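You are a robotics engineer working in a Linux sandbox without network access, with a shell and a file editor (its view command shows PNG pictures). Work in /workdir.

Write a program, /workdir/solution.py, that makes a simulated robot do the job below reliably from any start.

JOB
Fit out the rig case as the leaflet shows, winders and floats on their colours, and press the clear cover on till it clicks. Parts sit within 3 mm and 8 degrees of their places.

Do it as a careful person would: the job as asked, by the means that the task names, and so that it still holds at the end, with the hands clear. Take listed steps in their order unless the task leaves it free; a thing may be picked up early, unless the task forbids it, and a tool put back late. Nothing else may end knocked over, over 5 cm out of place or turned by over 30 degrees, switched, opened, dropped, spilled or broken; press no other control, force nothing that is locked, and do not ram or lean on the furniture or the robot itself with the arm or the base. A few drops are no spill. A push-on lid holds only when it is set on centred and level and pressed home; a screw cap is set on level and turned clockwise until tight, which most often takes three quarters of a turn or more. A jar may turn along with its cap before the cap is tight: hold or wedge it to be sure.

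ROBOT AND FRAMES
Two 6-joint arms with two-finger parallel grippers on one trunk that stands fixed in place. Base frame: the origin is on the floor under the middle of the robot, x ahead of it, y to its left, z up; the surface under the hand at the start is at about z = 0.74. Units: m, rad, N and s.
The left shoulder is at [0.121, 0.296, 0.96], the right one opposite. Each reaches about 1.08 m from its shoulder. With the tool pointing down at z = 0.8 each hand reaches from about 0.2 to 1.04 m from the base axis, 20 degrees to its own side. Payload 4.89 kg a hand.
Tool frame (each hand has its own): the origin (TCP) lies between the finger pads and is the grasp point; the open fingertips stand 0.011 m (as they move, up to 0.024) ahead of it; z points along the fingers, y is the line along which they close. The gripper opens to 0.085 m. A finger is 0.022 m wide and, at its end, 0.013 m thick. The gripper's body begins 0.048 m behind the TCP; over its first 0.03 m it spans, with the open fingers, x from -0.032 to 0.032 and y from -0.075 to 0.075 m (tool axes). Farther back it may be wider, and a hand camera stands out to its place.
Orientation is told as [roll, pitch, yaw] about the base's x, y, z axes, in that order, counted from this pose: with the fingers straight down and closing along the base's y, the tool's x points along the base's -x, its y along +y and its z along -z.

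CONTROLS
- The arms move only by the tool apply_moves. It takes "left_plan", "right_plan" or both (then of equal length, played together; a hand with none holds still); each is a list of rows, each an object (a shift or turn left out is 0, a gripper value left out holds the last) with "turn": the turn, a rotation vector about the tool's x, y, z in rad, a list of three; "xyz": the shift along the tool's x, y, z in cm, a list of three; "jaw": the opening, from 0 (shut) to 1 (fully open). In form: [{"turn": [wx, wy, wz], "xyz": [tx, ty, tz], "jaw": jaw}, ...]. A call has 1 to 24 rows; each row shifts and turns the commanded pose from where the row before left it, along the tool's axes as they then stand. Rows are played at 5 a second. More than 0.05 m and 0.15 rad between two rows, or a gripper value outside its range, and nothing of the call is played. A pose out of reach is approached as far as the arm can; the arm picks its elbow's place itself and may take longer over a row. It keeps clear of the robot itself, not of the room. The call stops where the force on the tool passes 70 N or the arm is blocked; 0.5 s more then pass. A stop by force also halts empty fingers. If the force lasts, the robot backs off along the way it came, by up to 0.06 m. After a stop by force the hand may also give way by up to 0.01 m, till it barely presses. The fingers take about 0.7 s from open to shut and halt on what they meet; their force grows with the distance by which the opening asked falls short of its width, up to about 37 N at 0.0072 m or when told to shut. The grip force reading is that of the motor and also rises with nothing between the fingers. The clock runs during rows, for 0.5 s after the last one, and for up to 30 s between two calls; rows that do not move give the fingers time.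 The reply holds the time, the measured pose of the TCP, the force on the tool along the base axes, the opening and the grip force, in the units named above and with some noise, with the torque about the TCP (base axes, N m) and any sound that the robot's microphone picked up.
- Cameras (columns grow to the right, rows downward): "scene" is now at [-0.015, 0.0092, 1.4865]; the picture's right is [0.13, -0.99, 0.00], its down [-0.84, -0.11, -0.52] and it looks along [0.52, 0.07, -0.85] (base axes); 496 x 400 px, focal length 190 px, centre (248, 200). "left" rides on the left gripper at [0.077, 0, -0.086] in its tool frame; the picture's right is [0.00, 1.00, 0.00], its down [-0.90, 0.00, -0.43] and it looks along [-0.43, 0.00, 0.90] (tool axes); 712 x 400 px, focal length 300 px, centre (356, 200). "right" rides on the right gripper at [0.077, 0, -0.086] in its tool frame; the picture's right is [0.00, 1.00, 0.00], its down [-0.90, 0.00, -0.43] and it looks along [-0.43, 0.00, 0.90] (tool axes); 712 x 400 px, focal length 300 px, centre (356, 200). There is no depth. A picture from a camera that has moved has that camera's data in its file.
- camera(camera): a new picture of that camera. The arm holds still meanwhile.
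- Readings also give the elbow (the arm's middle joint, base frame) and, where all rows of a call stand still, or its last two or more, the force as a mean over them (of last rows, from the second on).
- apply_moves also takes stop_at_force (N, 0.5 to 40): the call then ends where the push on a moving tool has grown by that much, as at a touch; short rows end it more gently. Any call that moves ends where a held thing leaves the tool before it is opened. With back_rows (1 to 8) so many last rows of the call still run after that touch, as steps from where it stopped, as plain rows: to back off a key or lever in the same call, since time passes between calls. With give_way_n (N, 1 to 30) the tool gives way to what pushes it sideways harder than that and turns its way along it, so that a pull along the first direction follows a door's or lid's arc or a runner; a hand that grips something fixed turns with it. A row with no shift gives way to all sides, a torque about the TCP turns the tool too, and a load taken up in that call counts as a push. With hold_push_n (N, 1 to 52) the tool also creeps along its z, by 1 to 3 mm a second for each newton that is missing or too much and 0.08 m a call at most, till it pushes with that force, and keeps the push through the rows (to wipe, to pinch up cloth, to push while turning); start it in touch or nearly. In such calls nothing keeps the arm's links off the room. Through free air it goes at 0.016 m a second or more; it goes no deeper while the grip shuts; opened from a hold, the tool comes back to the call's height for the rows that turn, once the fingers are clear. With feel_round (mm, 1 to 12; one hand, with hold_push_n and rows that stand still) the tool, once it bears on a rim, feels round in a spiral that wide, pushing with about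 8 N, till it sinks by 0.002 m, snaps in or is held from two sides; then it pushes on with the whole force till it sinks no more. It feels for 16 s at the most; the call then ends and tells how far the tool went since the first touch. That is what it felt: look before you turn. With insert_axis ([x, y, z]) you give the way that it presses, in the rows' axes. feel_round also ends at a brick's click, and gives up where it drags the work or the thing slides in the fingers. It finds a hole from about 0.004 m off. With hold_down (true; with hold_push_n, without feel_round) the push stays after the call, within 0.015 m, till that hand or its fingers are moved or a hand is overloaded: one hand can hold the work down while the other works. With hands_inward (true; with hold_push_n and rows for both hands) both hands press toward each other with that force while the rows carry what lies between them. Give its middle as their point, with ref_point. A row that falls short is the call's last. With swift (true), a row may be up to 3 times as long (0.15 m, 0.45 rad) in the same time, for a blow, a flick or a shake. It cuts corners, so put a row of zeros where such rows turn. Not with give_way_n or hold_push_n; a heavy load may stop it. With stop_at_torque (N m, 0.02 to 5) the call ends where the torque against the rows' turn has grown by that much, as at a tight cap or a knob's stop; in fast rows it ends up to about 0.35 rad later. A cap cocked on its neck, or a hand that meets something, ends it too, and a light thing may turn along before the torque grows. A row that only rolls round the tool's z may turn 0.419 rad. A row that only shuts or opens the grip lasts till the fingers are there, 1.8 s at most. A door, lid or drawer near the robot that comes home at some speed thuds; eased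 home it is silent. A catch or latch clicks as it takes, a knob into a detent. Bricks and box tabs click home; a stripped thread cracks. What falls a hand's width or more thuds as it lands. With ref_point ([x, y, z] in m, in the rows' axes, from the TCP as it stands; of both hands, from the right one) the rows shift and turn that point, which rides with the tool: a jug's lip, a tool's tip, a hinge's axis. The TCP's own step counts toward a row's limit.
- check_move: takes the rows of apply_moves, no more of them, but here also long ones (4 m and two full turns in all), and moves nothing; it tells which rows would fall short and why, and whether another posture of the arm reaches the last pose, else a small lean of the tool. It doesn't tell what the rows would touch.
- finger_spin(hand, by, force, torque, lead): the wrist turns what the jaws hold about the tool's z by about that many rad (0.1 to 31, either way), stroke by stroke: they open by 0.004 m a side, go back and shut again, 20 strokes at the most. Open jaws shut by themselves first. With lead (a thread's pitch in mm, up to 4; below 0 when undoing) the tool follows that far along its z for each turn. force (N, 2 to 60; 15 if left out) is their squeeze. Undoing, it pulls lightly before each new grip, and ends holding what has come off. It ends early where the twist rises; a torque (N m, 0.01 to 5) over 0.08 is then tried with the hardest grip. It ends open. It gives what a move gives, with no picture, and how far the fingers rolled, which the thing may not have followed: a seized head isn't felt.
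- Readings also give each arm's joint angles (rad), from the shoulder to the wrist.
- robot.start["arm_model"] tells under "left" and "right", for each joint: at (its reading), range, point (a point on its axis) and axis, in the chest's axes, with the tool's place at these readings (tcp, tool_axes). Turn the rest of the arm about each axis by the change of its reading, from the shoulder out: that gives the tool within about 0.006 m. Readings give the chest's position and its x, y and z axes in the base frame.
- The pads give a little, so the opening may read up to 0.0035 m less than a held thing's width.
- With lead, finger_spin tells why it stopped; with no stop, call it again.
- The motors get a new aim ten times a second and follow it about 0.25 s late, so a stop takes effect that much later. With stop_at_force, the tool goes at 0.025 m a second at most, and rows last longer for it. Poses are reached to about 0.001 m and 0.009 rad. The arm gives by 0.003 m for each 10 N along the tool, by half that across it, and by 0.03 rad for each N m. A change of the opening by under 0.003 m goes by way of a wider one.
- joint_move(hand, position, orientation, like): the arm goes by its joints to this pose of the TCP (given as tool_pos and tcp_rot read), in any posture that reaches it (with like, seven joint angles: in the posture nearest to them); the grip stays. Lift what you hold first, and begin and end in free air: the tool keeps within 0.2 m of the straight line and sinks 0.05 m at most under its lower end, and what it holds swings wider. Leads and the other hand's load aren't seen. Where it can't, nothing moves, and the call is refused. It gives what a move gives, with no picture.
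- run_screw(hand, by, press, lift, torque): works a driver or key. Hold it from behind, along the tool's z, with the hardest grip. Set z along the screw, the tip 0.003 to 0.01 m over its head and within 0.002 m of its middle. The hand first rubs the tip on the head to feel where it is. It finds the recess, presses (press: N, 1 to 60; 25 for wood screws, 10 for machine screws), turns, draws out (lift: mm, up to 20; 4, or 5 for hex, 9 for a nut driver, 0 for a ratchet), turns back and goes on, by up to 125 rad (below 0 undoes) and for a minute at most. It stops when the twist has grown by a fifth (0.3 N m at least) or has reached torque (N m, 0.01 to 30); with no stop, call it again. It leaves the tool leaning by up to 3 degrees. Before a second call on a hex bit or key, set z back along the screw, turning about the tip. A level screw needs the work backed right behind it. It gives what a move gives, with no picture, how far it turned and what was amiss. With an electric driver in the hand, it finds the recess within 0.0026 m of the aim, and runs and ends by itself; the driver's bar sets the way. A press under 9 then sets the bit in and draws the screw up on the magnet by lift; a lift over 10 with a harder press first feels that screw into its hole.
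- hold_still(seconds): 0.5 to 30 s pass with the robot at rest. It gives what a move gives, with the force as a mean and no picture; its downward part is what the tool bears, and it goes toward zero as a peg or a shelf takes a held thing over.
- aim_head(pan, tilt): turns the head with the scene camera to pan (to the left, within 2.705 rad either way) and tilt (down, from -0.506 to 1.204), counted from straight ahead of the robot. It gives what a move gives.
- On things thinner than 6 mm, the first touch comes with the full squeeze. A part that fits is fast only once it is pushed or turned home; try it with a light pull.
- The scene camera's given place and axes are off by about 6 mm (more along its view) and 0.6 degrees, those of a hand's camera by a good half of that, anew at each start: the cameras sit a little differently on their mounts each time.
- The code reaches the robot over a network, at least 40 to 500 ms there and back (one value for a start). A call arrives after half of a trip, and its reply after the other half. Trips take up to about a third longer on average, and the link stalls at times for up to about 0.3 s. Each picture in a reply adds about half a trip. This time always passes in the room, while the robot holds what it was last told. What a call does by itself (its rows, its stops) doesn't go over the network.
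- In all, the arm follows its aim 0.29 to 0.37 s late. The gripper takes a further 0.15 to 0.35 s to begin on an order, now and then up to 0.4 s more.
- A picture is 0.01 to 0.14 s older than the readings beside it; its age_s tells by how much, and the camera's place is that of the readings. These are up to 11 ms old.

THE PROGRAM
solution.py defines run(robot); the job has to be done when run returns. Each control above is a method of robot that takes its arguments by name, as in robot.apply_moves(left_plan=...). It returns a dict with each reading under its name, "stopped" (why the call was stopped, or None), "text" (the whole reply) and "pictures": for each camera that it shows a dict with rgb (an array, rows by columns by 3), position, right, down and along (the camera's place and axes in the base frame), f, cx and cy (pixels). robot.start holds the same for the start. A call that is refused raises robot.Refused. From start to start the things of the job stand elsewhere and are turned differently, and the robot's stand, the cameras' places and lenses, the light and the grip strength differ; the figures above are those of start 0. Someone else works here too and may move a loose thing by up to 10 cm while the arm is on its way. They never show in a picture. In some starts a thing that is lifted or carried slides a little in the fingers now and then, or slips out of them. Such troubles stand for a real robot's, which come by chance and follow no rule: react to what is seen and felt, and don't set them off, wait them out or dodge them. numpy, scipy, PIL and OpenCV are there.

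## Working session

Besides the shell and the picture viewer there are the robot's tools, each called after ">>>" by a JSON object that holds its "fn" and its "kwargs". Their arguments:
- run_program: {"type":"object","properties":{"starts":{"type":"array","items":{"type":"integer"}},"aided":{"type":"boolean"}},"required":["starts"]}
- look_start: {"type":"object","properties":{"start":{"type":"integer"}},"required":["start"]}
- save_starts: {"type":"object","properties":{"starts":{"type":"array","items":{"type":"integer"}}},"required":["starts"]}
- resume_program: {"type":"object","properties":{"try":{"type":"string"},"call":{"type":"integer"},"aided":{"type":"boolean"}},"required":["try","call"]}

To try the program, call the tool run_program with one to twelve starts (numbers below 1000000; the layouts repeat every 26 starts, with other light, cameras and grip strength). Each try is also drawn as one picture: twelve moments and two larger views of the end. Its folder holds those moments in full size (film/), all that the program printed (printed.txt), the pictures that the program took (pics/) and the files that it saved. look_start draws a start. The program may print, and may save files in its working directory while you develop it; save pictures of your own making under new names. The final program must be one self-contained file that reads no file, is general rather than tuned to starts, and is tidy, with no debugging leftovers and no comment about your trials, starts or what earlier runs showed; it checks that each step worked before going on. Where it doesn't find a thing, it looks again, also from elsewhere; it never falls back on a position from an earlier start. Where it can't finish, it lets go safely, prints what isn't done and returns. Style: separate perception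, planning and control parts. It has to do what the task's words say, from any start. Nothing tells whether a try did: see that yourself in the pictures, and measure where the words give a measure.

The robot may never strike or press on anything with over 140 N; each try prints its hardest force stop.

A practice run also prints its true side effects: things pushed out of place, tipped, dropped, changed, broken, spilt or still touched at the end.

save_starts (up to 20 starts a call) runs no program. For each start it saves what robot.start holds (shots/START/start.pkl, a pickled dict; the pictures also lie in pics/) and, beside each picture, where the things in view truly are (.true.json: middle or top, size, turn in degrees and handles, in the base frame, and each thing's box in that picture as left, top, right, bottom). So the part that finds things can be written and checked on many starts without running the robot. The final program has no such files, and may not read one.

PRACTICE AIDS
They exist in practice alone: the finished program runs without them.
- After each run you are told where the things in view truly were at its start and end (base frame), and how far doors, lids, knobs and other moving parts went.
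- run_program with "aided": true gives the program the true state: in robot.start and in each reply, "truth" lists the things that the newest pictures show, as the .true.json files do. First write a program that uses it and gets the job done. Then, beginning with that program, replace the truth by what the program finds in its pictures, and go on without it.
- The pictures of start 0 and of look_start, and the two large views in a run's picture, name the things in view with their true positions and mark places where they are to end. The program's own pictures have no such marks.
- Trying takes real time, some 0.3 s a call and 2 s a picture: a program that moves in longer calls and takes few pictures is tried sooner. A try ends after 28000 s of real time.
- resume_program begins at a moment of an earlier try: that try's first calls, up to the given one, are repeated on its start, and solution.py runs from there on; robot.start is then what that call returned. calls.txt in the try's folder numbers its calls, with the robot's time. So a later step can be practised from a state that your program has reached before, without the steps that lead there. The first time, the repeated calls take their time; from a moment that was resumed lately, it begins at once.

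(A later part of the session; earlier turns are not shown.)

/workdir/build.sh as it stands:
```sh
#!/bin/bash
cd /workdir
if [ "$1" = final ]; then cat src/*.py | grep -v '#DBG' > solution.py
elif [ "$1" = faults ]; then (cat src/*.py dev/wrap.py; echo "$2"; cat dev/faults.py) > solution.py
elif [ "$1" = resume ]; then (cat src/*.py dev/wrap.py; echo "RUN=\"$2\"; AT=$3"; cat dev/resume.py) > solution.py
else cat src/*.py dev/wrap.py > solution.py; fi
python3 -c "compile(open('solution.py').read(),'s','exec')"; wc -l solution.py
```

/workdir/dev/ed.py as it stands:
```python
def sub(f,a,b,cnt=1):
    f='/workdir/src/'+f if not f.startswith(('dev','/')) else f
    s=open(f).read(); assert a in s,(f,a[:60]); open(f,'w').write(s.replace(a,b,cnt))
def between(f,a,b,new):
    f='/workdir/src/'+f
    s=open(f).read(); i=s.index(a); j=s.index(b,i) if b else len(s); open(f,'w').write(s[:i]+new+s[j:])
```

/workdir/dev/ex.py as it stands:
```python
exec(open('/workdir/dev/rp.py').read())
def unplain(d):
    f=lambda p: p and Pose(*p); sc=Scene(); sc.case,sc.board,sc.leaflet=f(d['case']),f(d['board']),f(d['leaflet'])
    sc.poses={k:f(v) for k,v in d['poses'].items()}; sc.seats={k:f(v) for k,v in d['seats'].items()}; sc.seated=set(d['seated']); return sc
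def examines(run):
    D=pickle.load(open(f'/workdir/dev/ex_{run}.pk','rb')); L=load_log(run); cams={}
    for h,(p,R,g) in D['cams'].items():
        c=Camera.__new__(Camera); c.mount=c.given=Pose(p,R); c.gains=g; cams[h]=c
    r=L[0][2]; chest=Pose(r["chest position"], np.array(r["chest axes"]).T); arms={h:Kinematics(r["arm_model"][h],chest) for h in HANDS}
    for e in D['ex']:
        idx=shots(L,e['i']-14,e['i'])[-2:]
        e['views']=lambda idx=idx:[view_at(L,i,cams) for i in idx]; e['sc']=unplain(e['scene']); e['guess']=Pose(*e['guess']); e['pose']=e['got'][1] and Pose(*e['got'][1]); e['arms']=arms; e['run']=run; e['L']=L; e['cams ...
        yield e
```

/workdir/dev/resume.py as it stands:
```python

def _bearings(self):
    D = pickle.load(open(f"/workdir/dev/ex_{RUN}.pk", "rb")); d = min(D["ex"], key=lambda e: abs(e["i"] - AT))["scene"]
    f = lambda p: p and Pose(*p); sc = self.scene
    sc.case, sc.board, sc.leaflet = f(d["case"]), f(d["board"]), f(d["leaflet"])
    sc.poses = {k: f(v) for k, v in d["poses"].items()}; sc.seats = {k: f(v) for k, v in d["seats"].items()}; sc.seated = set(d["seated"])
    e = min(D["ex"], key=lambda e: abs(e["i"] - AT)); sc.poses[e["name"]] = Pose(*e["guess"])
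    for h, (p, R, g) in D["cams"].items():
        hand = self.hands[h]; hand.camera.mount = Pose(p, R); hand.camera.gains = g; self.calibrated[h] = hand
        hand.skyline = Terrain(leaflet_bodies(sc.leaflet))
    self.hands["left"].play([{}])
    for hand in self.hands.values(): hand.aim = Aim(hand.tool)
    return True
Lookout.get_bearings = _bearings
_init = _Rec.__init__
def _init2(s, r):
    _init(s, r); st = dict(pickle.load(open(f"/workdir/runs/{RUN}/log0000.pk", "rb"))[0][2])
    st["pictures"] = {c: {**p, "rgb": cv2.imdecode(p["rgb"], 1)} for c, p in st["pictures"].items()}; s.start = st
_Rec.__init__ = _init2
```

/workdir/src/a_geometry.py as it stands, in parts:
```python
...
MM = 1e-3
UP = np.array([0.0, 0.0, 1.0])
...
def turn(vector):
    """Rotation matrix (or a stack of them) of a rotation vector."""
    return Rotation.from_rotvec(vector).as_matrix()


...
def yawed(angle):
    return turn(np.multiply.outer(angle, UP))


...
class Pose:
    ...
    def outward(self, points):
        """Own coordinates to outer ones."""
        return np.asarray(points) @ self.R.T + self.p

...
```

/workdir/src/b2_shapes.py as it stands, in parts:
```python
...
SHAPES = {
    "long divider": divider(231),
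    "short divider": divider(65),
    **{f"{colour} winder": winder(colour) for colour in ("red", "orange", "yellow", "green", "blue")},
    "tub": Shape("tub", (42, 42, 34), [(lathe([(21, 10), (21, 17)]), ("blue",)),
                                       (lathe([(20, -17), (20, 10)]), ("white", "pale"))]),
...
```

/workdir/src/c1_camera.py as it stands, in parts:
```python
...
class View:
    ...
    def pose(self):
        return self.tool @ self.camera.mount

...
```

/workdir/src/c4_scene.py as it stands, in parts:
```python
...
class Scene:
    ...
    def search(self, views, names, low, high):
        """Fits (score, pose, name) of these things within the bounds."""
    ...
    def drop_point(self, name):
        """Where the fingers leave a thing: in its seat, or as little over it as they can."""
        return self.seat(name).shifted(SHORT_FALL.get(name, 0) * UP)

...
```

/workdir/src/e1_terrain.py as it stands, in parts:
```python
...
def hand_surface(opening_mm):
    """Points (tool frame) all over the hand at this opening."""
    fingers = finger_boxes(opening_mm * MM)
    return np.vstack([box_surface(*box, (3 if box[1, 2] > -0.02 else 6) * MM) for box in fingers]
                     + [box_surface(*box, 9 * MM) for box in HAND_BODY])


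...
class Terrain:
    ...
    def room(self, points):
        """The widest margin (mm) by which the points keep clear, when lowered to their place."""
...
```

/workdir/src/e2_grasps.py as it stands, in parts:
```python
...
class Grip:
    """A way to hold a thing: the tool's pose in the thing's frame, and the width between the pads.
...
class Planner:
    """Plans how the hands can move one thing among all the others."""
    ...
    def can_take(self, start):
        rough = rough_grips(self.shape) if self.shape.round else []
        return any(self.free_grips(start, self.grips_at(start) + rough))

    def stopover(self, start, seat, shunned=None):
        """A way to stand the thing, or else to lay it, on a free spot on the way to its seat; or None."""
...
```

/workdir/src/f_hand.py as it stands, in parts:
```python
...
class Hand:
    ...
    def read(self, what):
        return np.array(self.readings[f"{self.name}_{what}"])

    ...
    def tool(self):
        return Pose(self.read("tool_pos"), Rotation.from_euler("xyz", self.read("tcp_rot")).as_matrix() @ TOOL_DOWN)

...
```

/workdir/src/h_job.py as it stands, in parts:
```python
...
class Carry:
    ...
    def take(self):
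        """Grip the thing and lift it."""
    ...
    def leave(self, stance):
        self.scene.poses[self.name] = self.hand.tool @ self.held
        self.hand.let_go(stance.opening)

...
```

>>> {"fn": "run_program", "kwargs": {"starts": [326,329,330,331,332,334,335,336,337,352], "aided": true}}

```text
start 326: the program ran to its end; ended at 949 s after 585 calls; force stops 0; side effects: none; picture: runs/033_start326/film.png
truly, at the start (base frame, m): rig case middle [0.295, -0.295, 0.752], turned -79.0 degrees; long divider middle [0.39, 0.045, 0.77], turned -90.0 degrees; short divider middle [0.265, 0.115, 0.77], turned -90.0 degrees; red rig winder middle [0.204, 0.13, 0.766], turned 145.0 degrees; orange rig winder middle [0.562, 0.06, 0.766], turned 37.0 degrees; yellow rig winder middle [0.305, 0.194, 0.775], turned 172.0 degrees; green rig winder middle [0.502, -0.013, 0.775], turned 12.0 degrees; blue rig winder middle [0.563, 0.139, 0.766], turned 82.0 degrees; spare hook tub middle [0.249, 0.039, 0.766], turned 115.0 degrees; small sinker middle [0.506, 0.238, 0.758], turned 112.0 degrees; medium sinker middle [0.314, -0.15, 0.751], turned 174.0 degrees; large sinker middle [0.577, -0.008, 0.762], turned -57.0 degrees; orange float middle [0.565, -0.072, 0.767], turned -77.0 degrees; white float middle [0.181, 0.0, 0.767], turned -24.0 degrees; clear cover middle [0.49, -0.328, 0.782], turned -93.0 degrees; case parts board middle [0.37, 0.045, 0.753], turned -90.0 degrees
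truly, at the end (base frame, m): rig case middle [0.294, -0.294, 0.752], turned -79.0 degrees; long divider middle [0.294, -0.295, 0.766], turned -79.0 degrees; short divider middle [0.263, -0.319, 0.766], turned -169.0 degrees; red rig winder middle [0.312, -0.193, 0.771], turned 101.0 degrees; orange rig winder middle [0.318, -0.226, 0.771], turned 101.0 degrees; yellow rig winder middle [0.324, -0.259, 0.771], turned 101.0 degrees; green rig winder middle [0.33, -0.293, 0.771], turned 101.0 degrees; blue rig winder middle [0.336, -0.326, 0.771], turned 101.0 degrees; spare hook tub middle [0.346, -0.373, 0.762], turned 135.0 degrees; small sinker middle [0.239, -0.21, 0.763], turned 61.0 degrees; medium sinker middle [0.246, -0.247, 0.765], turned 139.0 degrees; large sinker middle [0.253, -0.287, 0.767], turned -99.0 degrees; orange float middle [0.266, -0.351, 0.772], turned -125.0 degrees; white float middle [0.274, -0.392, 0.772], turned -63.0 degrees; clear cover middle [0.294, -0.294, 0.794], turned -79.0 degrees
The rig case is fitted out and closed.

start 329: the program ran to its end; ended at 956 s after 543 calls; force stops 0; side effects: none; picture: runs/033_start329/film.png
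truly, at the start (base frame, m): rig case middle [0.654, -0.256, 0.752], turned -42.0 degrees; long divider middle [0.491, 0.06, 0.77], turned -45.0 degrees; short divider middle [0.354, 0.021, 0.77], turned -45.0 degrees; red rig winder middle [0.336, 0.179, 0.766], turned -78.0 degrees; orange rig winder middle [0.429, -0.124, 0.766], turned 28.0 degrees; yellow rig winder middle [0.433, 0.187, 0.775], turned 149.0 degrees; green rig winder middle [0.476, 0.238, 0.775], turned 50.0 degrees; blue rig winder middle [0.475, 0.024, 0.775], turned 49.0 degrees; spare hook tub middle [0.659, 0.122, 0.757], turned -32.0 degrees; medium sinker middle [0.543, -0.163, 0.749], turned -136.0 degrees; large sinker middle [0.402, -0.074, 0.771], turned 152.0 degrees; orange float middle [0.63, -0.046, 0.767], turned -45.0 degrees; white float middle [0.506, -0.16, 0.761], turned 133.0 degrees; clear cover middle [0.8, -0.11, 0.782], turned -45.0 degrees; blue beaded hook middle [0.946, -0.434, 0.756], turned -51.0 degrees; case leaflet middle [0.838, 0.169, 0.873], turned -49.0 degrees
truly, at the end (base frame, m): rig case middle [0.653, -0.256, 0.752], turned -42.0 degrees; long divider middle [0.653, -0.256, 0.766], turned -42.0 degrees; short divider middle [0.643, -0.295, 0.766], turned -132.0 degrees; red rig winder middle [0.604, -0.166, 0.771], turned -41.0 degrees; orange rig winder middle [0.63, -0.187, 0.771], turned -42.0 degrees; yellow rig winder middle [0.655, -0.211, 0.771], turned 138.0 degrees; green rig winder middle [0.681, -0.232, 0.771], turned 138.0 degrees; blue rig winder middle [0.706, -0.255, 0.771], turned -42.0 degrees; spare hook tub middle [0.743, -0.288, 0.762], turned -44.0 degrees; small sinker middle [0.559, -0.223, 0.763], turned -97.0 degrees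; medium sinker middle [0.586, -0.248, 0.765], turned -31.0 degrees; large sinker middle [0.617, -0.275, 0.767], turned 117.0 degrees; orange float middle [0.665, -0.318, 0.772], turned -95.0 degrees; white float middle [0.697, -0.346, 0.772], turned -158.0 degrees; clear cover middle [0.653, -0.256, 0.794], turned -42.0 degrees
The rig case is fitted out and closed.

start 330: the program ran to its end; ended at 1013 s after 570 calls; force stops 0; side effects: none; picture: runs/033_start330/film.png
truly, at the start (base frame, m): rig case middle [0.481, -0.279, 0.752], turned -92.0 degrees; long divider middle [0.59, 0.095, 0.77], turned -90.0 degrees; short divider middle [0.465, 0.165, 0.77], turned -90.0 degrees; red rig winder middle [0.466, 0.257, 0.775], turned -11.0 degrees; orange rig winder middle [0.777, 0.228, 0.766], turned -74.0 degrees; yellow rig winder middle [0.51, -0.045, 0.775], turned 168.0 degrees; green rig winder middle [0.514, 0.244, 0.775], turned 159.0 degrees; blue rig winder middle [0.663, -0.084, 0.766], turned -91.0 degrees; spare hook tub middle [0.408, 0.162, 0.757], turned 65.0 degrees; small sinker middle [0.566, 0.074, 0.767], turned 14.0 degrees; medium sinker middle [0.563, -0.1, 0.749], turned -4.0 degrees; large sinker middle [0.6, 0.245, 0.771], turned 41.0 degrees; orange float middle [0.631, 0.1, 0.776], turned 30.0 degrees; white float middle [0.428, -0.106, 0.767], turned -28.0 degrees; clear cover middle [0.679, -0.244, 0.782], turned -79.0 degrees; case parts board middle [0.57, 0.095, 0.753], turned -90.0 degrees
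truly, at the end (base frame, m): rig case middle [0.481, -0.279, 0.752], turned -91.0 degrees; long divider middle [0.481, -0.279, 0.766], turned -91.0 degrees; short divider middle [0.445, -0.296, 0.766], turned 179.0 degrees; red rig winder middle [0.52, -0.183, 0.771], turned -92.0 degrees; orange rig winder middle [0.519, -0.217, 0.771], turned -92.0 degrees; yellow rig winder middle [0.517, -0.251, 0.771], turned -91.0 degrees; green rig winder middle [0.517, -0.284, 0.771], turned 88.0 degrees; blue rig winder middle [0.516, -0.319, 0.771], turned -91.0 degrees; spare hook tub middle [0.515, -0.366, 0.762], turned 17.0 degrees; small sinker middle [0.446, -0.184, 0.763], turned 3.0 degrees; medium sinker middle [0.445, -0.221, 0.765], turned 145.0 degrees; large sinker middle [0.443, -0.263, 0.767], turned 54.0 degrees; orange float middle [0.442, -0.327, 0.772], turned -69.0 degrees; white float middle [0.427, -0.175, 0.767], turned 2.0 degrees; clear cover middle [0.681, -0.298, 0.782], turned -79.0 degrees
long divider: it slipped out of the fingers
white float: it slipped out of the fingers
white float: the fingers can't get at it
white float: the fingers can't get at it
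white float: the fingers can't get at it
Not in place: white float, cover

start 331: the program ran to its end; ended at 978 s after 577 calls; force stops 0; side effects: none; picture: runs/033_start331/film.png
truly, at the start (base frame, m): rig case middle [0.395, -0.286, 0.752], turned -89.0 degrees; long divider middle [0.49, 0.095, 0.77], turned -90.0 degrees; short divider middle [0.365, 0.165, 0.77], turned -90.0 degrees; red rig winder middle [0.347, 0.245, 0.775], turned 47.0 degrees; orange rig winder middle [0.668, -0.099, 0.766], turned -36.0 degrees; yellow rig winder middle [0.679, 0.178, 0.766], turned -139.0 degrees; green rig winder middle [0.448, 0.193, 0.775], turned 124.0 degrees; blue rig winder middle [0.441, 0.119, 0.775], turned -99.0 degrees; spare hook tub middle [0.311, 0.035, 0.761], turned -136.0 degrees; medium sinker middle [0.639, 0.146, 0.749], turned -91.0 degrees; large sinker middle [0.374, -0.045, 0.771], turned -111.0 degrees; orange float middle [0.522, -0.081, 0.767], turned 60.0 degrees; white float middle [0.462, 0.274, 0.767], turned 27.0 degrees; clear cover middle [0.613, -0.289, 0.782], turned 96.0 degrees; case parts board middle [0.47, 0.095, 0.753], turned -90.0 degrees; case leaflet middle [0.838, -0.012, 0.873], turned -95.0 degrees
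truly, at the end (base frame, m): rig case middle [0.395, -0.286, 0.752], turned -89.0 degrees; long divider middle [0.395, -0.286, 0.766], turned -89.0 degrees; short divider middle [0.36, -0.305, 0.766], turned -179.0 degrees; red rig winder middle [0.428, -0.188, 0.771], turned 91.0 degrees; orange rig winder middle [0.43, -0.222, 0.771], turned -89.0 degrees; yellow rig winder middle [0.43, -0.257, 0.771], turned -89.0 degrees; green rig winder middle [0.431, -0.291, 0.771], turned 91.0 degrees; blue rig winder middle [0.431, -0.324, 0.771], turned -89.0 degrees; spare hook tub middle [0.432, -0.373, 0.762], turned 146.0 degrees; small sinker middle [0.354, -0.194, 0.763], turned 5.0 degrees; medium sinker middle [0.356, -0.231, 0.765], turned 36.0 degrees; large sinker middle [0.356, -0.272, 0.767], turned -120.0 degrees; orange float middle [0.358, -0.337, 0.772], turned 12.0 degrees; white float middle [0.358, -0.378, 0.772], turned -26.0 degrees; clear cover middle [0.395, -0.286, 0.794], turned 91.0 degrees
medium sinker: it slipped out of the fingers
The rig case is fitted out and closed.

start 332: the program ran to its end; ended at 986 s after 570 calls; force stops 0; side effects: none; picture: runs/033_start332/film.png
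truly, at the start (base frame, m): rig case middle [0.431, -0.17, 0.752], turned 79.0 degrees; long divider middle [0.54, 0.195, 0.77], turned -90.0 degrees; short divider middle [0.415, 0.265, 0.77], turned -90.0 degrees; red rig winder middle [0.733, 0.128, 0.766], turned 92.0 degrees; orange rig winder middle [0.731, 0.071, 0.766], turned 43.0 degrees; yellow rig winder middle [0.455, 0.289, 0.775], turned -48.0 degrees; green rig winder middle [0.527, 0.384, 0.766], turned -130.0 degrees; blue rig winder middle [0.722, 0.192, 0.766], turned -77.0 degrees; spare hook tub middle [0.444, 0.193, 0.766], turned -112.0 degrees; small sinker middle [0.564, 0.07, 0.767], turned -169.0 degrees; medium sinker middle [0.436, 0.392, 0.76], turned 51.0 degrees; large sinker middle [0.396, 0.038, 0.771], turned 59.0 degrees; orange float middle [0.734, 0.3, 0.767], turned -120.0 degrees; white float middle [0.584, 0.161, 0.776], turned -165.0 degrees; clear cover middle [0.651, -0.148, 0.782], turned -96.0 degrees; case parts board middle [0.52, 0.195, 0.753], turned -90.0 degrees
truly, at the end (base frame, m): rig case middle [0.432, -0.17, 0.752], turned 79.0 degrees; long divider middle [0.431, -0.171, 0.766], turned -101.0 degrees; short divider middle [0.47, -0.16, 0.766], turned -11.0 degrees; red rig winder middle [0.377, -0.259, 0.771], turned 79.0 degrees; orange rig winder middle [0.383, -0.225, 0.771], turned 78.0 degrees; yellow rig winder middle [0.39, -0.191, 0.771], turned -101.0 degrees; green rig winder middle [0.397, -0.158, 0.771], turned -101.0 degrees; blue rig winder middle [0.403, -0.125, 0.771], turned -102.0 degrees; spare hook tub middle [0.414, -0.079, 0.762], turned -140.0 degrees; small sinker middle [0.45, -0.269, 0.763], turned 174.0 degrees; medium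 sinker middle [0.458, -0.233, 0.765], turned -67.0 degrees; large sinker middle [0.466, -0.193, 0.767], turned 19.0 degrees; orange float middle [0.479, -0.128, 0.772], turned 149.0 degrees; white float middle [0.487, -0.088, 0.772], turned 157.0 degrees; clear cover middle [0.432, -0.17, 0.794], turned -102.0 degrees
The rig case is fitted out and closed.

start 334: the program ran to its end; ended at 1071 s after 576 calls; force stops 0; side effects: none; picture: runs/033_start334/film.png
truly, at the start (base frame, m): rig case middle [0.296, -0.305, 0.752], turned -85.0 degrees; long divider middle [0.39, 0.045, 0.77], turned -90.0 degrees; short divider middle [0.265, 0.115, 0.77], turned -90.0 degrees; red rig winder middle [0.579, 0.172, 0.766], turned -39.0 degrees; orange rig winder middle [0.418, -0.121, 0.775], turned -3.0 degrees; yellow rig winder middle [0.531, 0.03, 0.766], turned -75.0 degrees; green rig winder middle [0.536, -0.024, 0.766], turned 129.0 degrees; blue rig winder middle [0.562, -0.081, 0.748], turned -157.0 degrees; spare hook tub middle [0.183, 0.082, 0.757], turned -46.0 degrees; medium sinker middle [0.422, 0.105, 0.769], turned -31.0 degrees; large sinker middle [0.309, 0.081, 0.771], turned 71.0 degrees; orange float middle [0.393, 0.211, 0.776], turned 65.0 degrees; white float middle [0.353, 0.125, 0.776], turned -45.0 degrees; clear cover middle [0.485, -0.29, 0.782], turned -90.0 degrees; case leaflet middle [0.689, -0.121, 0.873], turned -86.0 degrees; case parts board middle [0.37, 0.045, 0.753], turned -90.0 degrees
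truly, at the end (base frame, m): rig case middle [0.296, -0.304, 0.752], turned -84.0 degrees; long divider middle [0.296, -0.305, 0.766], turned -84.0 degrees; short divider middle [0.264, -0.326, 0.766], turned -174.0 degrees; red rig winder middle [0.321, -0.205, 0.771], turned -84.0 degrees; orange rig winder middle [0.325, -0.238, 0.771], turned 96.0 degrees; yellow rig winder middle [0.329, -0.272, 0.771], turned -84.0 degrees; green rig winder middle [0.332, -0.306, 0.771], turned 96.0 degrees; blue rig winder middle [0.336, -0.34, 0.771], turned -84.0 degrees; spare hook tub middle [0.342, -0.388, 0.762], turned -72.0 degrees; small sinker middle [0.249, -0.215, 0.763], turned -148.0 degrees; medium sinker middle [0.252, -0.253, 0.765], turned -50.0 degrees; large sinker middle [0.257, -0.294, 0.767], turned 36.0 degrees; orange float middle [0.263, -0.358, 0.772], turned -5.0 degrees; white float middle [0.268, -0.4, 0.772], turned -96.0 degrees; clear cover middle [0.296, -0.304, 0.794], turned -84.0 degrees
The rig case is fitted out and closed.

start 335: the program ran to its end; ended at 990 s after 587 calls; force stops 0; side effects: none; picture: runs/033_start335/film.png
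truly, at the start (base frame, m): rig case middle [0.435, -0.229, 0.752], turned 77.0 degrees; long divider middle [0.53, 0.15, 0.77], turned -92.0 degrees; short divider middle [0.408, 0.225, 0.77], turned -92.0 degrees; red rig winder middle [0.783, 0.065, 0.766], turned 82.0 degrees; orange rig winder middle [0.634, -0.007, 0.775], turned -73.0 degrees; yellow rig winder middle [0.452, 0.301, 0.775], turned 4.0 degrees; green rig winder middle [0.374, 0.219, 0.775], turned -22.0 degrees; blue rig winder middle [0.396, 0.306, 0.775], turned -112.0 degrees; spare hook tub middle [0.376, 0.008, 0.766], turned -2.0 degrees; medium sinker middle [0.538, -0.012, 0.769], turned 170.0 degrees; large sinker middle [0.638, 0.043, 0.771], turned 1.0 degrees; orange float middle [0.725, -0.084, 0.767], turned -128.0 degrees; white float middle [0.701, 0.151, 0.767], turned 0.0 degrees; clear cover middle [0.673, -0.252, 0.782], turned -93.0 degrees; case parts board middle [0.51, 0.151, 0.753], turned -92.0 degrees; red beaded hook middle [0.609, -0.512, 0.756], turned -76.0 degrees
truly, at the end (base frame, m): rig case middle [0.435, -0.228, 0.752], turned 77.0 degrees; long divider middle [0.435, -0.229, 0.766], turned -103.0 degrees; short divider middle [0.473, -0.219, 0.766], turned 167.0 degrees; red rig winder middle [0.378, -0.315, 0.771], turned 77.0 degrees; orange rig winder middle [0.385, -0.282, 0.771], turned -103.0 degrees; yellow rig winder middle [0.394, -0.248, 0.771], turned -103.0 degrees; green rig winder middle [0.401, -0.215, 0.771], turned -103.0 degrees; blue rig winder middle [0.409, -0.182, 0.771], turned 77.0 degrees; spare hook tub middle [0.421, -0.135, 0.762], turned 15.0 degrees; small sinker middle [0.451, -0.328, 0.763], turned -4.0 degrees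; medium sinker middle [0.46, -0.291, 0.765], turned 100.0 degrees; large sinker middle [0.469, -0.251, 0.767], turned -40.0 degrees; orange float middle [0.483, -0.189, 0.772], turned -145.0 degrees; white float middle [0.493, -0.147, 0.772], turned -37.0 degrees; clear cover middle [0.435, -0.228, 0.794], turned -103.0 degrees
blue winder: it slipped out of the fingers
The rig case is fitted out and closed.

start 336: the program ran to its end; ended at 1176 s after 592 calls; force stops 0; side effects: none; picture: runs/033_start336/film.png
truly, at the start (base frame, m): rig case middle [0.345, -0.297, 0.752], turned 80.0 degrees; long divider middle [0.44, 0.095, 0.77], turned -90.0 degrees; short divider middle [0.315, 0.165, 0.77], turned -90.0 degrees; red rig winder middle [0.394, 0.207, 0.775], turned 116.0 degrees; orange rig winder middle [0.496, -0.12, 0.748], turned 32.0 degrees; yellow rig winder middle [0.496, 0.258, 0.775], turned -35.0 degrees; green rig winder middle [0.302, 0.243, 0.775], turned -166.0 degrees; blue rig winder middle [0.47, 0.148, 0.775], turned -3.0 degrees; spare hook tub middle [0.282, -0.033, 0.766], turned 30.0 degrees; small sinker middle [0.637, 0.162, 0.758], turned 13.0 degrees; large sinker middle [0.59, 0.135, 0.751], turned 91.0 degrees; orange float middle [0.621, -0.021, 0.767], turned 144.0 degrees; white float middle [0.248, 0.082, 0.767], turned -151.0 degrees; clear cover middle [0.547, -0.285, 0.782], turned -97.0 degrees; case leaflet middle [0.773, -0.106, 0.873], turned -94.0 degrees; case parts board middle [0.42, 0.095, 0.753], turned -90.0 degrees
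truly, at the end (base frame, m): rig case middle [0.345, -0.297, 0.752], turned 80.0 degrees; long divider middle [0.345, -0.297, 0.766], turned -100.0 degrees; short divider middle [0.383, -0.285, 0.766], turned -10.0 degrees; red rig winder middle [0.292, -0.386, 0.771], turned 80.0 degrees; orange rig winder middle [0.298, -0.352, 0.771], turned -100.0 degrees; yellow rig winder middle [0.304, -0.319, 0.771], turned -100.0 degrees; green rig winder middle [0.311, -0.285, 0.771], turned -100.0 degrees; blue rig winder middle [0.316, -0.253, 0.771], turned -100.0 degrees; spare hook tub middle [0.324, -0.205, 0.762], turned 68.0 degrees; small sinker middle [0.367, -0.395, 0.763], turned -37.0 degrees; medium sinker middle [0.372, -0.359, 0.765], turned 44.0 degrees; large sinker middle [0.379, -0.319, 0.767], turned 38.0 degrees; orange float middle [0.391, -0.254, 0.772], turned 71.0 degrees; white float middle [0.398, -0.212, 0.772], turned -168.0 degrees; clear cover middle [0.345, -0.297, 0.794], turned -100.0 degrees
The rig case is fitted out and closed.

start 337: the program ran to its end; ended at 769 s after 501 calls; force stops 0; side effects: none; picture: runs/033_start337/film.png
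truly, at the start (base frame, m): rig case middle [0.418, -0.214, 0.752], turned 94.0 degrees; long divider middle [0.54, 0.195, 0.77], turned -90.0 degrees; short divider middle [0.415, 0.265, 0.77], turned -90.0 degrees; red rig winder middle [0.453, 0.101, 0.775], turned 0.0 degrees; orange rig winder middle [0.453, 0.348, 0.775], turned -102.0 degrees; yellow rig winder middle [0.713, 0.129, 0.766], turned 101.0 degrees; green rig winder middle [0.776, 0.283, 0.766], turned -124.0 degrees; blue rig winder middle [0.722, 0.036, 0.766], turned -34.0 degrees; spare hook tub middle [0.35, 0.07, 0.757], turned -91.0 degrees; small sinker middle [0.701, 0.17, 0.758], turned -121.0 degrees; medium sinker middle [0.739, 0.229, 0.76], turned -9.0 degrees; large sinker middle [0.442, 0.172, 0.771], turned 103.0 degrees; orange float middle [0.47, -0.044, 0.767], turned 110.0 degrees; white float middle [0.7, 0.32, 0.767], turned 164.0 degrees; clear cover middle [0.647, -0.155, 0.782], turned -93.0 degrees; red beaded hook middle [0.609, -0.462, 0.756], turned -76.0 degrees
truly, at the end (base frame, m): rig case middle [0.417, -0.215, 0.752], turned 94.0 degrees; long divider middle [0.417, -0.215, 0.766], turned -86.0 degrees; short divider middle [0.451, -0.194, 0.766], turned -176.0 degrees; red rig winder middle [0.387, -0.314, 0.771], turned -86.0 degrees; orange rig winder middle [0.385, -0.28, 0.771], turned -86.0 degrees; yellow rig winder middle [0.383, -0.247, 0.771], turned 94.0 degrees; green rig winder middle [0.38, -0.212, 0.771], turned -86.0 degrees; blue rig winder middle [0.378, -0.178, 0.771], turned -86.0 degrees; spare hook tub middle [0.374, -0.13, 0.762], turned -53.0 degrees; medium sinker middle [0.46, -0.268, 0.765], turned -68.0 degrees; large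 sinker middle [0.456, -0.227, 0.767], turned 67.0 degrees; orange float middle [0.451, -0.162, 0.772], turned 59.0 degrees; white float middle [0.448, -0.12, 0.772], turned 125.0 degrees; clear cover middle [0.417, -0.215, 0.794], turned -86.0 degrees
The rig case is fitted out and closed.

start 352: the program ran to its end; ended at 931 s after 561 calls; force stops 0; side effects: none; picture: runs/033_start352/film.png
truly, at the start (base frame, m): rig case middle [0.295, -0.295, 0.752], turned -79.0 degrees; long divider middle [0.39, 0.045, 0.77], turned -90.0 degrees; short divider middle [0.265, 0.115, 0.77], turned -90.0 degrees; red rig winder middle [0.204, 0.13, 0.766], turned 145.0 degrees; orange rig winder middle [0.562, 0.06, 0.766], turned 37.0 degrees; yellow rig winder middle [0.305, 0.194, 0.775], turned 172.0 degrees; green rig winder middle [0.502, -0.013, 0.775], turned 12.0 degrees; blue rig winder middle [0.563, 0.139, 0.766], turned 82.0 degrees; spare hook tub middle [0.249, 0.039, 0.766], turned 115.0 degrees; small sinker middle [0.506, 0.238, 0.758], turned 112.0 degrees; medium sinker middle [0.314, -0.15, 0.751], turned 174.0 degrees; large sinker middle [0.577, -0.008, 0.762], turned -57.0 degrees; orange float middle [0.565, -0.072, 0.767], turned -77.0 degrees; white float middle [0.181, 0.0, 0.767], turned -24.0 degrees; clear cover middle [0.49, -0.328, 0.782], turned -93.0 degrees; case parts board middle [0.37, 0.045, 0.753], turned -90.0 degrees
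truly, at the end (base frame, m): rig case middle [0.295, -0.294, 0.752], turned -79.0 degrees; long divider middle [0.295, -0.295, 0.766], turned -79.0 degrees; short divider middle [0.263, -0.319, 0.766], turned -169.0 degrees; red rig winder middle [0.312, -0.193, 0.771], turned 101.0 degrees; orange rig winder middle [0.318, -0.226, 0.771], turned 101.0 degrees; yellow rig winder middle [0.325, -0.259, 0.771], turned 101.0 degrees; green rig winder middle [0.331, -0.293, 0.771], turned 101.0 degrees; blue rig winder middle [0.338, -0.326, 0.771], turned 101.0 degrees; spare hook tub middle [0.346, -0.373, 0.762], turned 173.0 degrees; small sinker middle [0.239, -0.21, 0.763], turned 60.0 degrees; medium sinker middle [0.247, -0.246, 0.765], turned 135.0 degrees; large sinker middle [0.255, -0.287, 0.767], turned -91.0 degrees; orange float middle [0.267, -0.351, 0.772], turned -120.0 degrees; white float middle [0.275, -0.391, 0.772], turned -58.0 degrees; clear cover middle [0.295, -0.294, 0.794], turned -79.0 degrees
The rig case is fitted out and closed.
```

```bash
cd /workdir; grep -n -E "white float|plan|drag|set down" runs/033_start330/log.txt | sed -E 's/ +/ /g' | awk '/examine white/{f=1} f' | head -20 | cut -c1-170; cat dev/t_pics.py
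```

```text
184: [476] examine white float 0.71 at [ 428.8 -105.9 767. ] tilt 0.0 yaw -0.1 | err [0.8 0.1 0. ] true tilt 0 yaw -28.0
185: plan right 3.6 0.0 refused 0
186: [482] confirm white float 0.61 at [ 429. -105.5 767. ] tilt 0.0 yaw -10.5 | err [1. 0.5 0. ] true tilt 0 yaw -28.0
188: [486] gripped white float 0.00 at [ 428.6 -105.2 767. ] tilt 0.0 yaw 14.9 | err [ 0.6 -0.2 -0. ] true tilt 0 yaw -28.0
190: [489] lost white float 0.00 at [ 434.7 -253.6 880.6] tilt 179.8 yaw 160.8 | err [ 7.7 -78.6 113.6] true tilt 52 yaw 2.0
191:white float: it slipped out of the fingers
193: [496] examine white float none
194: [505] sighted white float 0.16 at [ 372.9 -254.2 752.4] tilt 90.0 yaw -94.6 | err [-54.1 -79.2 -14.6] true tilt 52 yaw 2.0
195: [505] sighted white float 0.15 at [ 370. -141.6 752.4] tilt 90.0 yaw -103.0 | err [-57. 33.4 -14.6] true tilt 52 yaw 2.0
196: [505] sighted white float 0.15 at [ 366.8 -190. 752.4] tilt 90.0 yaw -101.7 | err [-60.2 -15. -14.6] true tilt 52 yaw 2.0
198: [520] sighted white float 0.45 at [ 429.6 -169.2 774. ] tilt 125.1 yaw 28.2 | err [2.6 5.8 7. ] true tilt 52 yaw 2.0
200: [526] examine white float 0.58 at [ 425.9 -175.6 767.6] tilt 51.8 yaw 85.5 | err [-1.1 -0.6 0.6] true tilt 52 yaw 2.0
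201:white float: the fingers can't get at it
216: [542] examine white float 0.54 at [ 425.9 -175.7 767.6] tilt 51.8 yaw 84.7 | err [-1.1 -0.7 0.6] true tilt 52 yaw 2.0
217:white float: the fingers can't get at it
232: [558] examine white float 0.54 at [ 426. -175.5 767.9] tilt 53.2 yaw 83.0 | err [-1. -0.5 0.9] true tilt 52 yaw 2.0
233:white float: the fingers can't get at it
247:Not in place: white float, cover
# t_pics.py RUN i,j,k x y z [r zoom]: crops round a point
exec(open('/workdir/dev/rp.py').read())
run=sys.argv[1]; L=load_log(run); cams=cams_of(run); p=np.array([float(a) for a in sys.argv[3:6]])
r=int(sys.argv[6]) if len(sys.argv)>6 else 70; z=int(sys.argv[7]) if len(sys.argv)>7 else 2
ims=[]
for i in map(int,sys.argv[2].split(',')):
    i=shots(L,0,i)[-1]; im=np.ascontiguousarray(crop(view_at(L,i,cams),p,r,z)).astype(np.uint8); cv2.putText(im,str(i),(2,14),0,0.5,(255,255,0)); ims.append(im)
from PIL import Image
Image.fromarray(np.hstack(ims)).save('/workdir/v/a.png')
```

```bash
cd /workdir; python3 dev/t_pics.py 033_start330 523,526,520 0.43 -0.178 0.767 70 3; timeout 500 python3 dev/dump.py 033_start330 /workdir/dev/sol_033.py 527
```

```text
033_start330 22 527 of 571
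```

View /workdir/v/a.png

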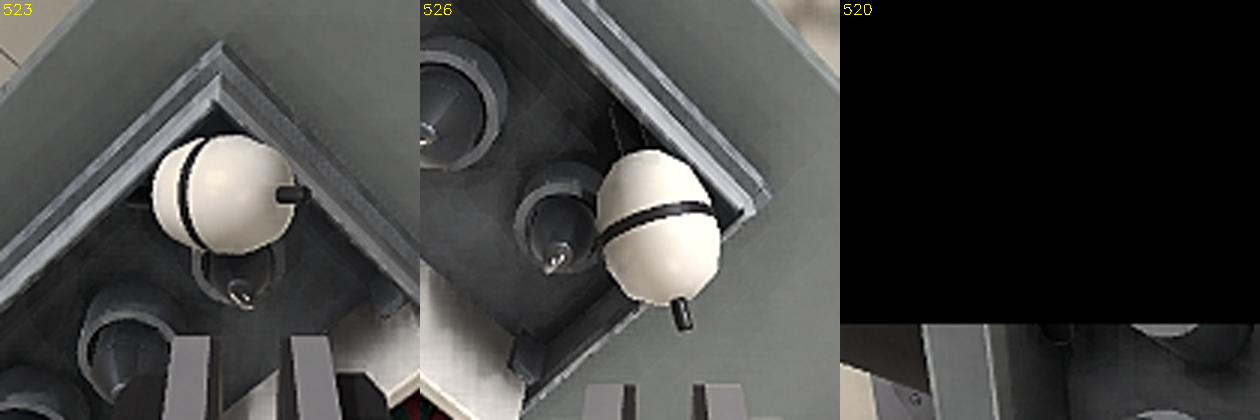

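```bash
cd /workdir; cat > dev/t_p330.py <<'E'
exec(open('/workdir/dev/ex.py').read())
e=[e for e in examines('033_start330') if e['name']=='white float'][-1]
sc=e['sc']; nm=e['name']; pose=sc.poses[nm]=e['pose']; print(pose.p,pose.axis,sc.poses['small sinker'].p)
pl=Planner(e['arms'],sc,nm); print('can_take',pl.can_take(pose),'without sinker',Planner(e['arms'],sc,nm,['small sinker']).can_take(pose))
print('sinker takeable',Planner(e['arms'],sc,'small sinker').can_take(sc.poses['small sinker']))
body=pose.outward(SHAPES[nm].pieces[0][0]); c=pose.outward([0,0,5*MM]); print(c)
for yaw in range(0,180,15):
    cl=yawed(np.radians(yaw))[:,0]; w=np.ptp(body@cl); row=[]
    for depth in (6,4,2.5):
        best=0
        for aside in (0,4,-4,8,-8):
            g=Grip(c-depth*MM*UP+aside*MM*np.cross(cl,UP),-UP,cl,w)
            best=max(best,min(pl.terrain.room(g.tool.outward(hand_surface(round(w/MM)+k))) for k in (0,5)))
        row.append(best)
    print(yaw,round(w*1000,1),round(np.degrees(np.arcsin(abs(cl@pose.axis)))),row)
E
python3 dev/t_p330.py
```

```text
[ 0.43 -0.18  0.77] [0.34 0.71 0.62] [ 0.44 -0.18  0.76]
can_take False without sinker True
sinker takeable False
[ 0.43 -0.17  0.77]
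0 26.0 20 [1, 1, 1]
15 28.3 31 [5, 5, 5]
30 29.9 41 [8, 8, 8]
45 30.7 48 [8, 8, 8]
60 31.3 52 [8, 8, 8]
75 31.2 50 [8, 8, 8]
90 30.4 45 [3, 3, 3]
105 29.3 36 [1, 1, 1]
120 27.2 26 [0, 0, 0]
135 26.0 15 [0, 0, 0]
150 25.2 3 [0, 0, 0]
165 25.7 8 [0, 0, 0]
```

```bash
cd /workdir; python3 - <<'E'
exec(open('dev/ed.py').read())
between('e2_grasps.py','@functools.cache\ndef rough_grips','def top_grips','''@functools.cache
def rough_grips(shape):
    """Further grips across or along a round thing, good enough to lay it elsewhere. A float is held askew too."""
    length = shape.size[2]
    widest = {"float": [5 * MM], "sinker": [4 * MM - length / 2, length / 2 - 16 * MM]}.get(shape.kind, [0.0])
    grips = []
    for depth, aside, side in itertools.product((8, 5, 2.5), (0, 4, -4, 8, -8), (1, -1)):
        cost = 3 + 12 / depth + abs(aside) / 3
        grips.append(Grip([depth * MM, aside * MM, 0], [1, 0, 0], side * UP, length, cost + 1.5, rough=True))
        skews = (0, 0.35, -0.35, 0.6, -0.6) if shape.kind == "float" and aside == 0 else (0,)
        for skew, slant, height in itertools.product(skews, np.radians(np.arange(30, 181, 15)), widest):
            axes = turn([skew, 0, 0]) @ turn([0, -slant, 0])
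            width = np.ptp(shape.pieces[0][0] @ axes[:, 1]) if skew else shape.size[0]
            grips.append(Grip(height * UP + axes @ [aside * MM, 0, -depth * MM], -axes[:, 2], side * axes[:, 1],
                              width, cost + 8 * abs(skew), rough=True))
    return sorted(grips, key=lambda grip: grip.cost)


''')
E
cat >> dev/t_p330.py <<'E'
t0=time.time(); t=pl.stopover(pose,sc.drop_point(nm)); print(t and (t.hand,t.cost,t.grip.width,t.take.opening,t.take.tool.axis,t.take.tool.R[:,1],t.leave.thing.p,t.leave.thing.axis),time.time()-t0)
E
python3 dev/t_p330.py | sed -n '2p;$p'
cat > dev/t_drops.py <<'E'
import glob,re,os,collections
import numpy as np
rows=[]
for f in sorted(glob.glob('/workdir/runs/0[23]*/log.txt')):
    run=f.split('/')[-2]
    if run[:3] in ('020','025','026','028'): continue
    T=open(f).read().split('\n'); case=None; g=None
    num=lambda s:np.array([float(x) for x in s.split()])
    for k,l in enumerate(T):
        m=re.search(r'case case \S+ at \[([^]]*)\] tilt \S+ yaw (\S+)',l)
        if m: case=(num(m.group(1)),np.radians(float(m.group(2))))
        m=re.search(r'gripped (.*) 0.00 at \[([^]]*)\]',l)
        if m: g=num(m.group(2))
        m=re.search(r'lost (.*) 0.00 at \[([^]]*)\].*err \[([^]]*)\] true tilt (\d+)',l)
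        if m and case:
            name=m.group(1); at=num(m.group(2)); p=at-num(m.group(3))
            for l2 in T[k+1:]:
                m2=re.search(r'(examine|sighted) '+name+r' \S+ at \[([^]]*)\].*err \[([^]]*)\] true tilt (\d+)',l2)
                if m2: p=num(m2.group(2))-num(m2.group(3)); break
            d=p-case[0]; c,s=np.cos(case[1]),np.sin(case[1]); x,y=c*d[0]+s*d[1],-s*d[0]+c*d[1]
            inside=abs(x)<125 and abs(y)<77
            end=[l for l in T if l.startswith('Not in place')]
            rows.append((run,name,inside,p,np.hypot(*(p-g)[:2]),np.hypot(*(at-g)[:2]),bool(end and name in end[0]),(round(x),round(y))))
print(len(rows),len(set(glob.glob('/workdir/runs/0[23]*/log.txt'))))
for r in rows:
    if r[2] or r[6]: print(r[0],r[1],'IN' if r[2] else '',r[7],r[3].round(),'moved',round(r[4]),'hand',round(r[5]),'FAILED' if r[6] else '')
print(np.histogram([r[5] for r in rows],[0,5,50,100,200,300,1000])[0])
E
python3 dev/t_drops.py
```

```text
can_take True without sinker True
('left', np.float64(18.556316526774154), np.float64(0.028972102903250092), np.float64(0.046972102903250094), array([-0.06, -0.11, -0.99]), array([ 0.88,  0.47, -0.11]), array([ 0.45, -0.05,  0.78]), array([0., 0., 1.])) 15.160156488418579
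79 125
021_start110 yellow winder  (-862, 17) [538. 546.   8.] moved 294 hand 223 FAILED
021_start114 orange float  (-264, -51) [384.   8.  13.] moved 97 hand 7 FAILED
021_start114 white float IN (-83, -48) [ 370. -172.   13.] moved 275 hand 7 FAILED
021_start118 short divider  (-408, 51) [264. 114. 770.] moved 1 hand 10 FAILED
021_start118 short divider  (-410, 5) [219. 107. 749.] moved 45 hand 12 FAILED
021_start120 orange float  (-508, 105) [412. 361. 776.] moved 3 hand 1 FAILED
021_start120 orange float  (-428, 14) [318. 285. 762.] moved 120 hand 93 FAILED
021_start122 orange float  (-396, 133) [623. 114. 762.] moved 16 hand 3 FAILED
021_start122 white float  (-137, 5) [ 489. -142.  753.] moved 71 hand 2 FAILED
021_start129 red winder IN (-102, 33) [ 392. -318.  772.] moved 423 hand 396 
021_start129 medium sinker  (412, -350) [741. 220. 760.] moved 10 hand 0 FAILED
021_start129 medium sinker IN (-42, -59) [ 479. -252.  754.] moved 540 hand 505 FAILED
021_start129 white float IN (91, -37) [ 448. -120.  772.] moved 507 hand 502 
032_start359 small sinker  (-413, -39) [274. 213. 754.] moved 9 hand 0 FAILED
032_start359 small sinker  (-662, -452) [-162.  419.    7.] moved 483 hand 1 FAILED
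033_start330 white float IN (-102, -56) [ 427. -175.  767.] moved 70 hand 149 FAILED
[40 17  4 11  3  4]
```

```bash
cd /workdir; ./build.sh; cp solution.py dev/sol_034.py
```

```text
2557 solution.py
```

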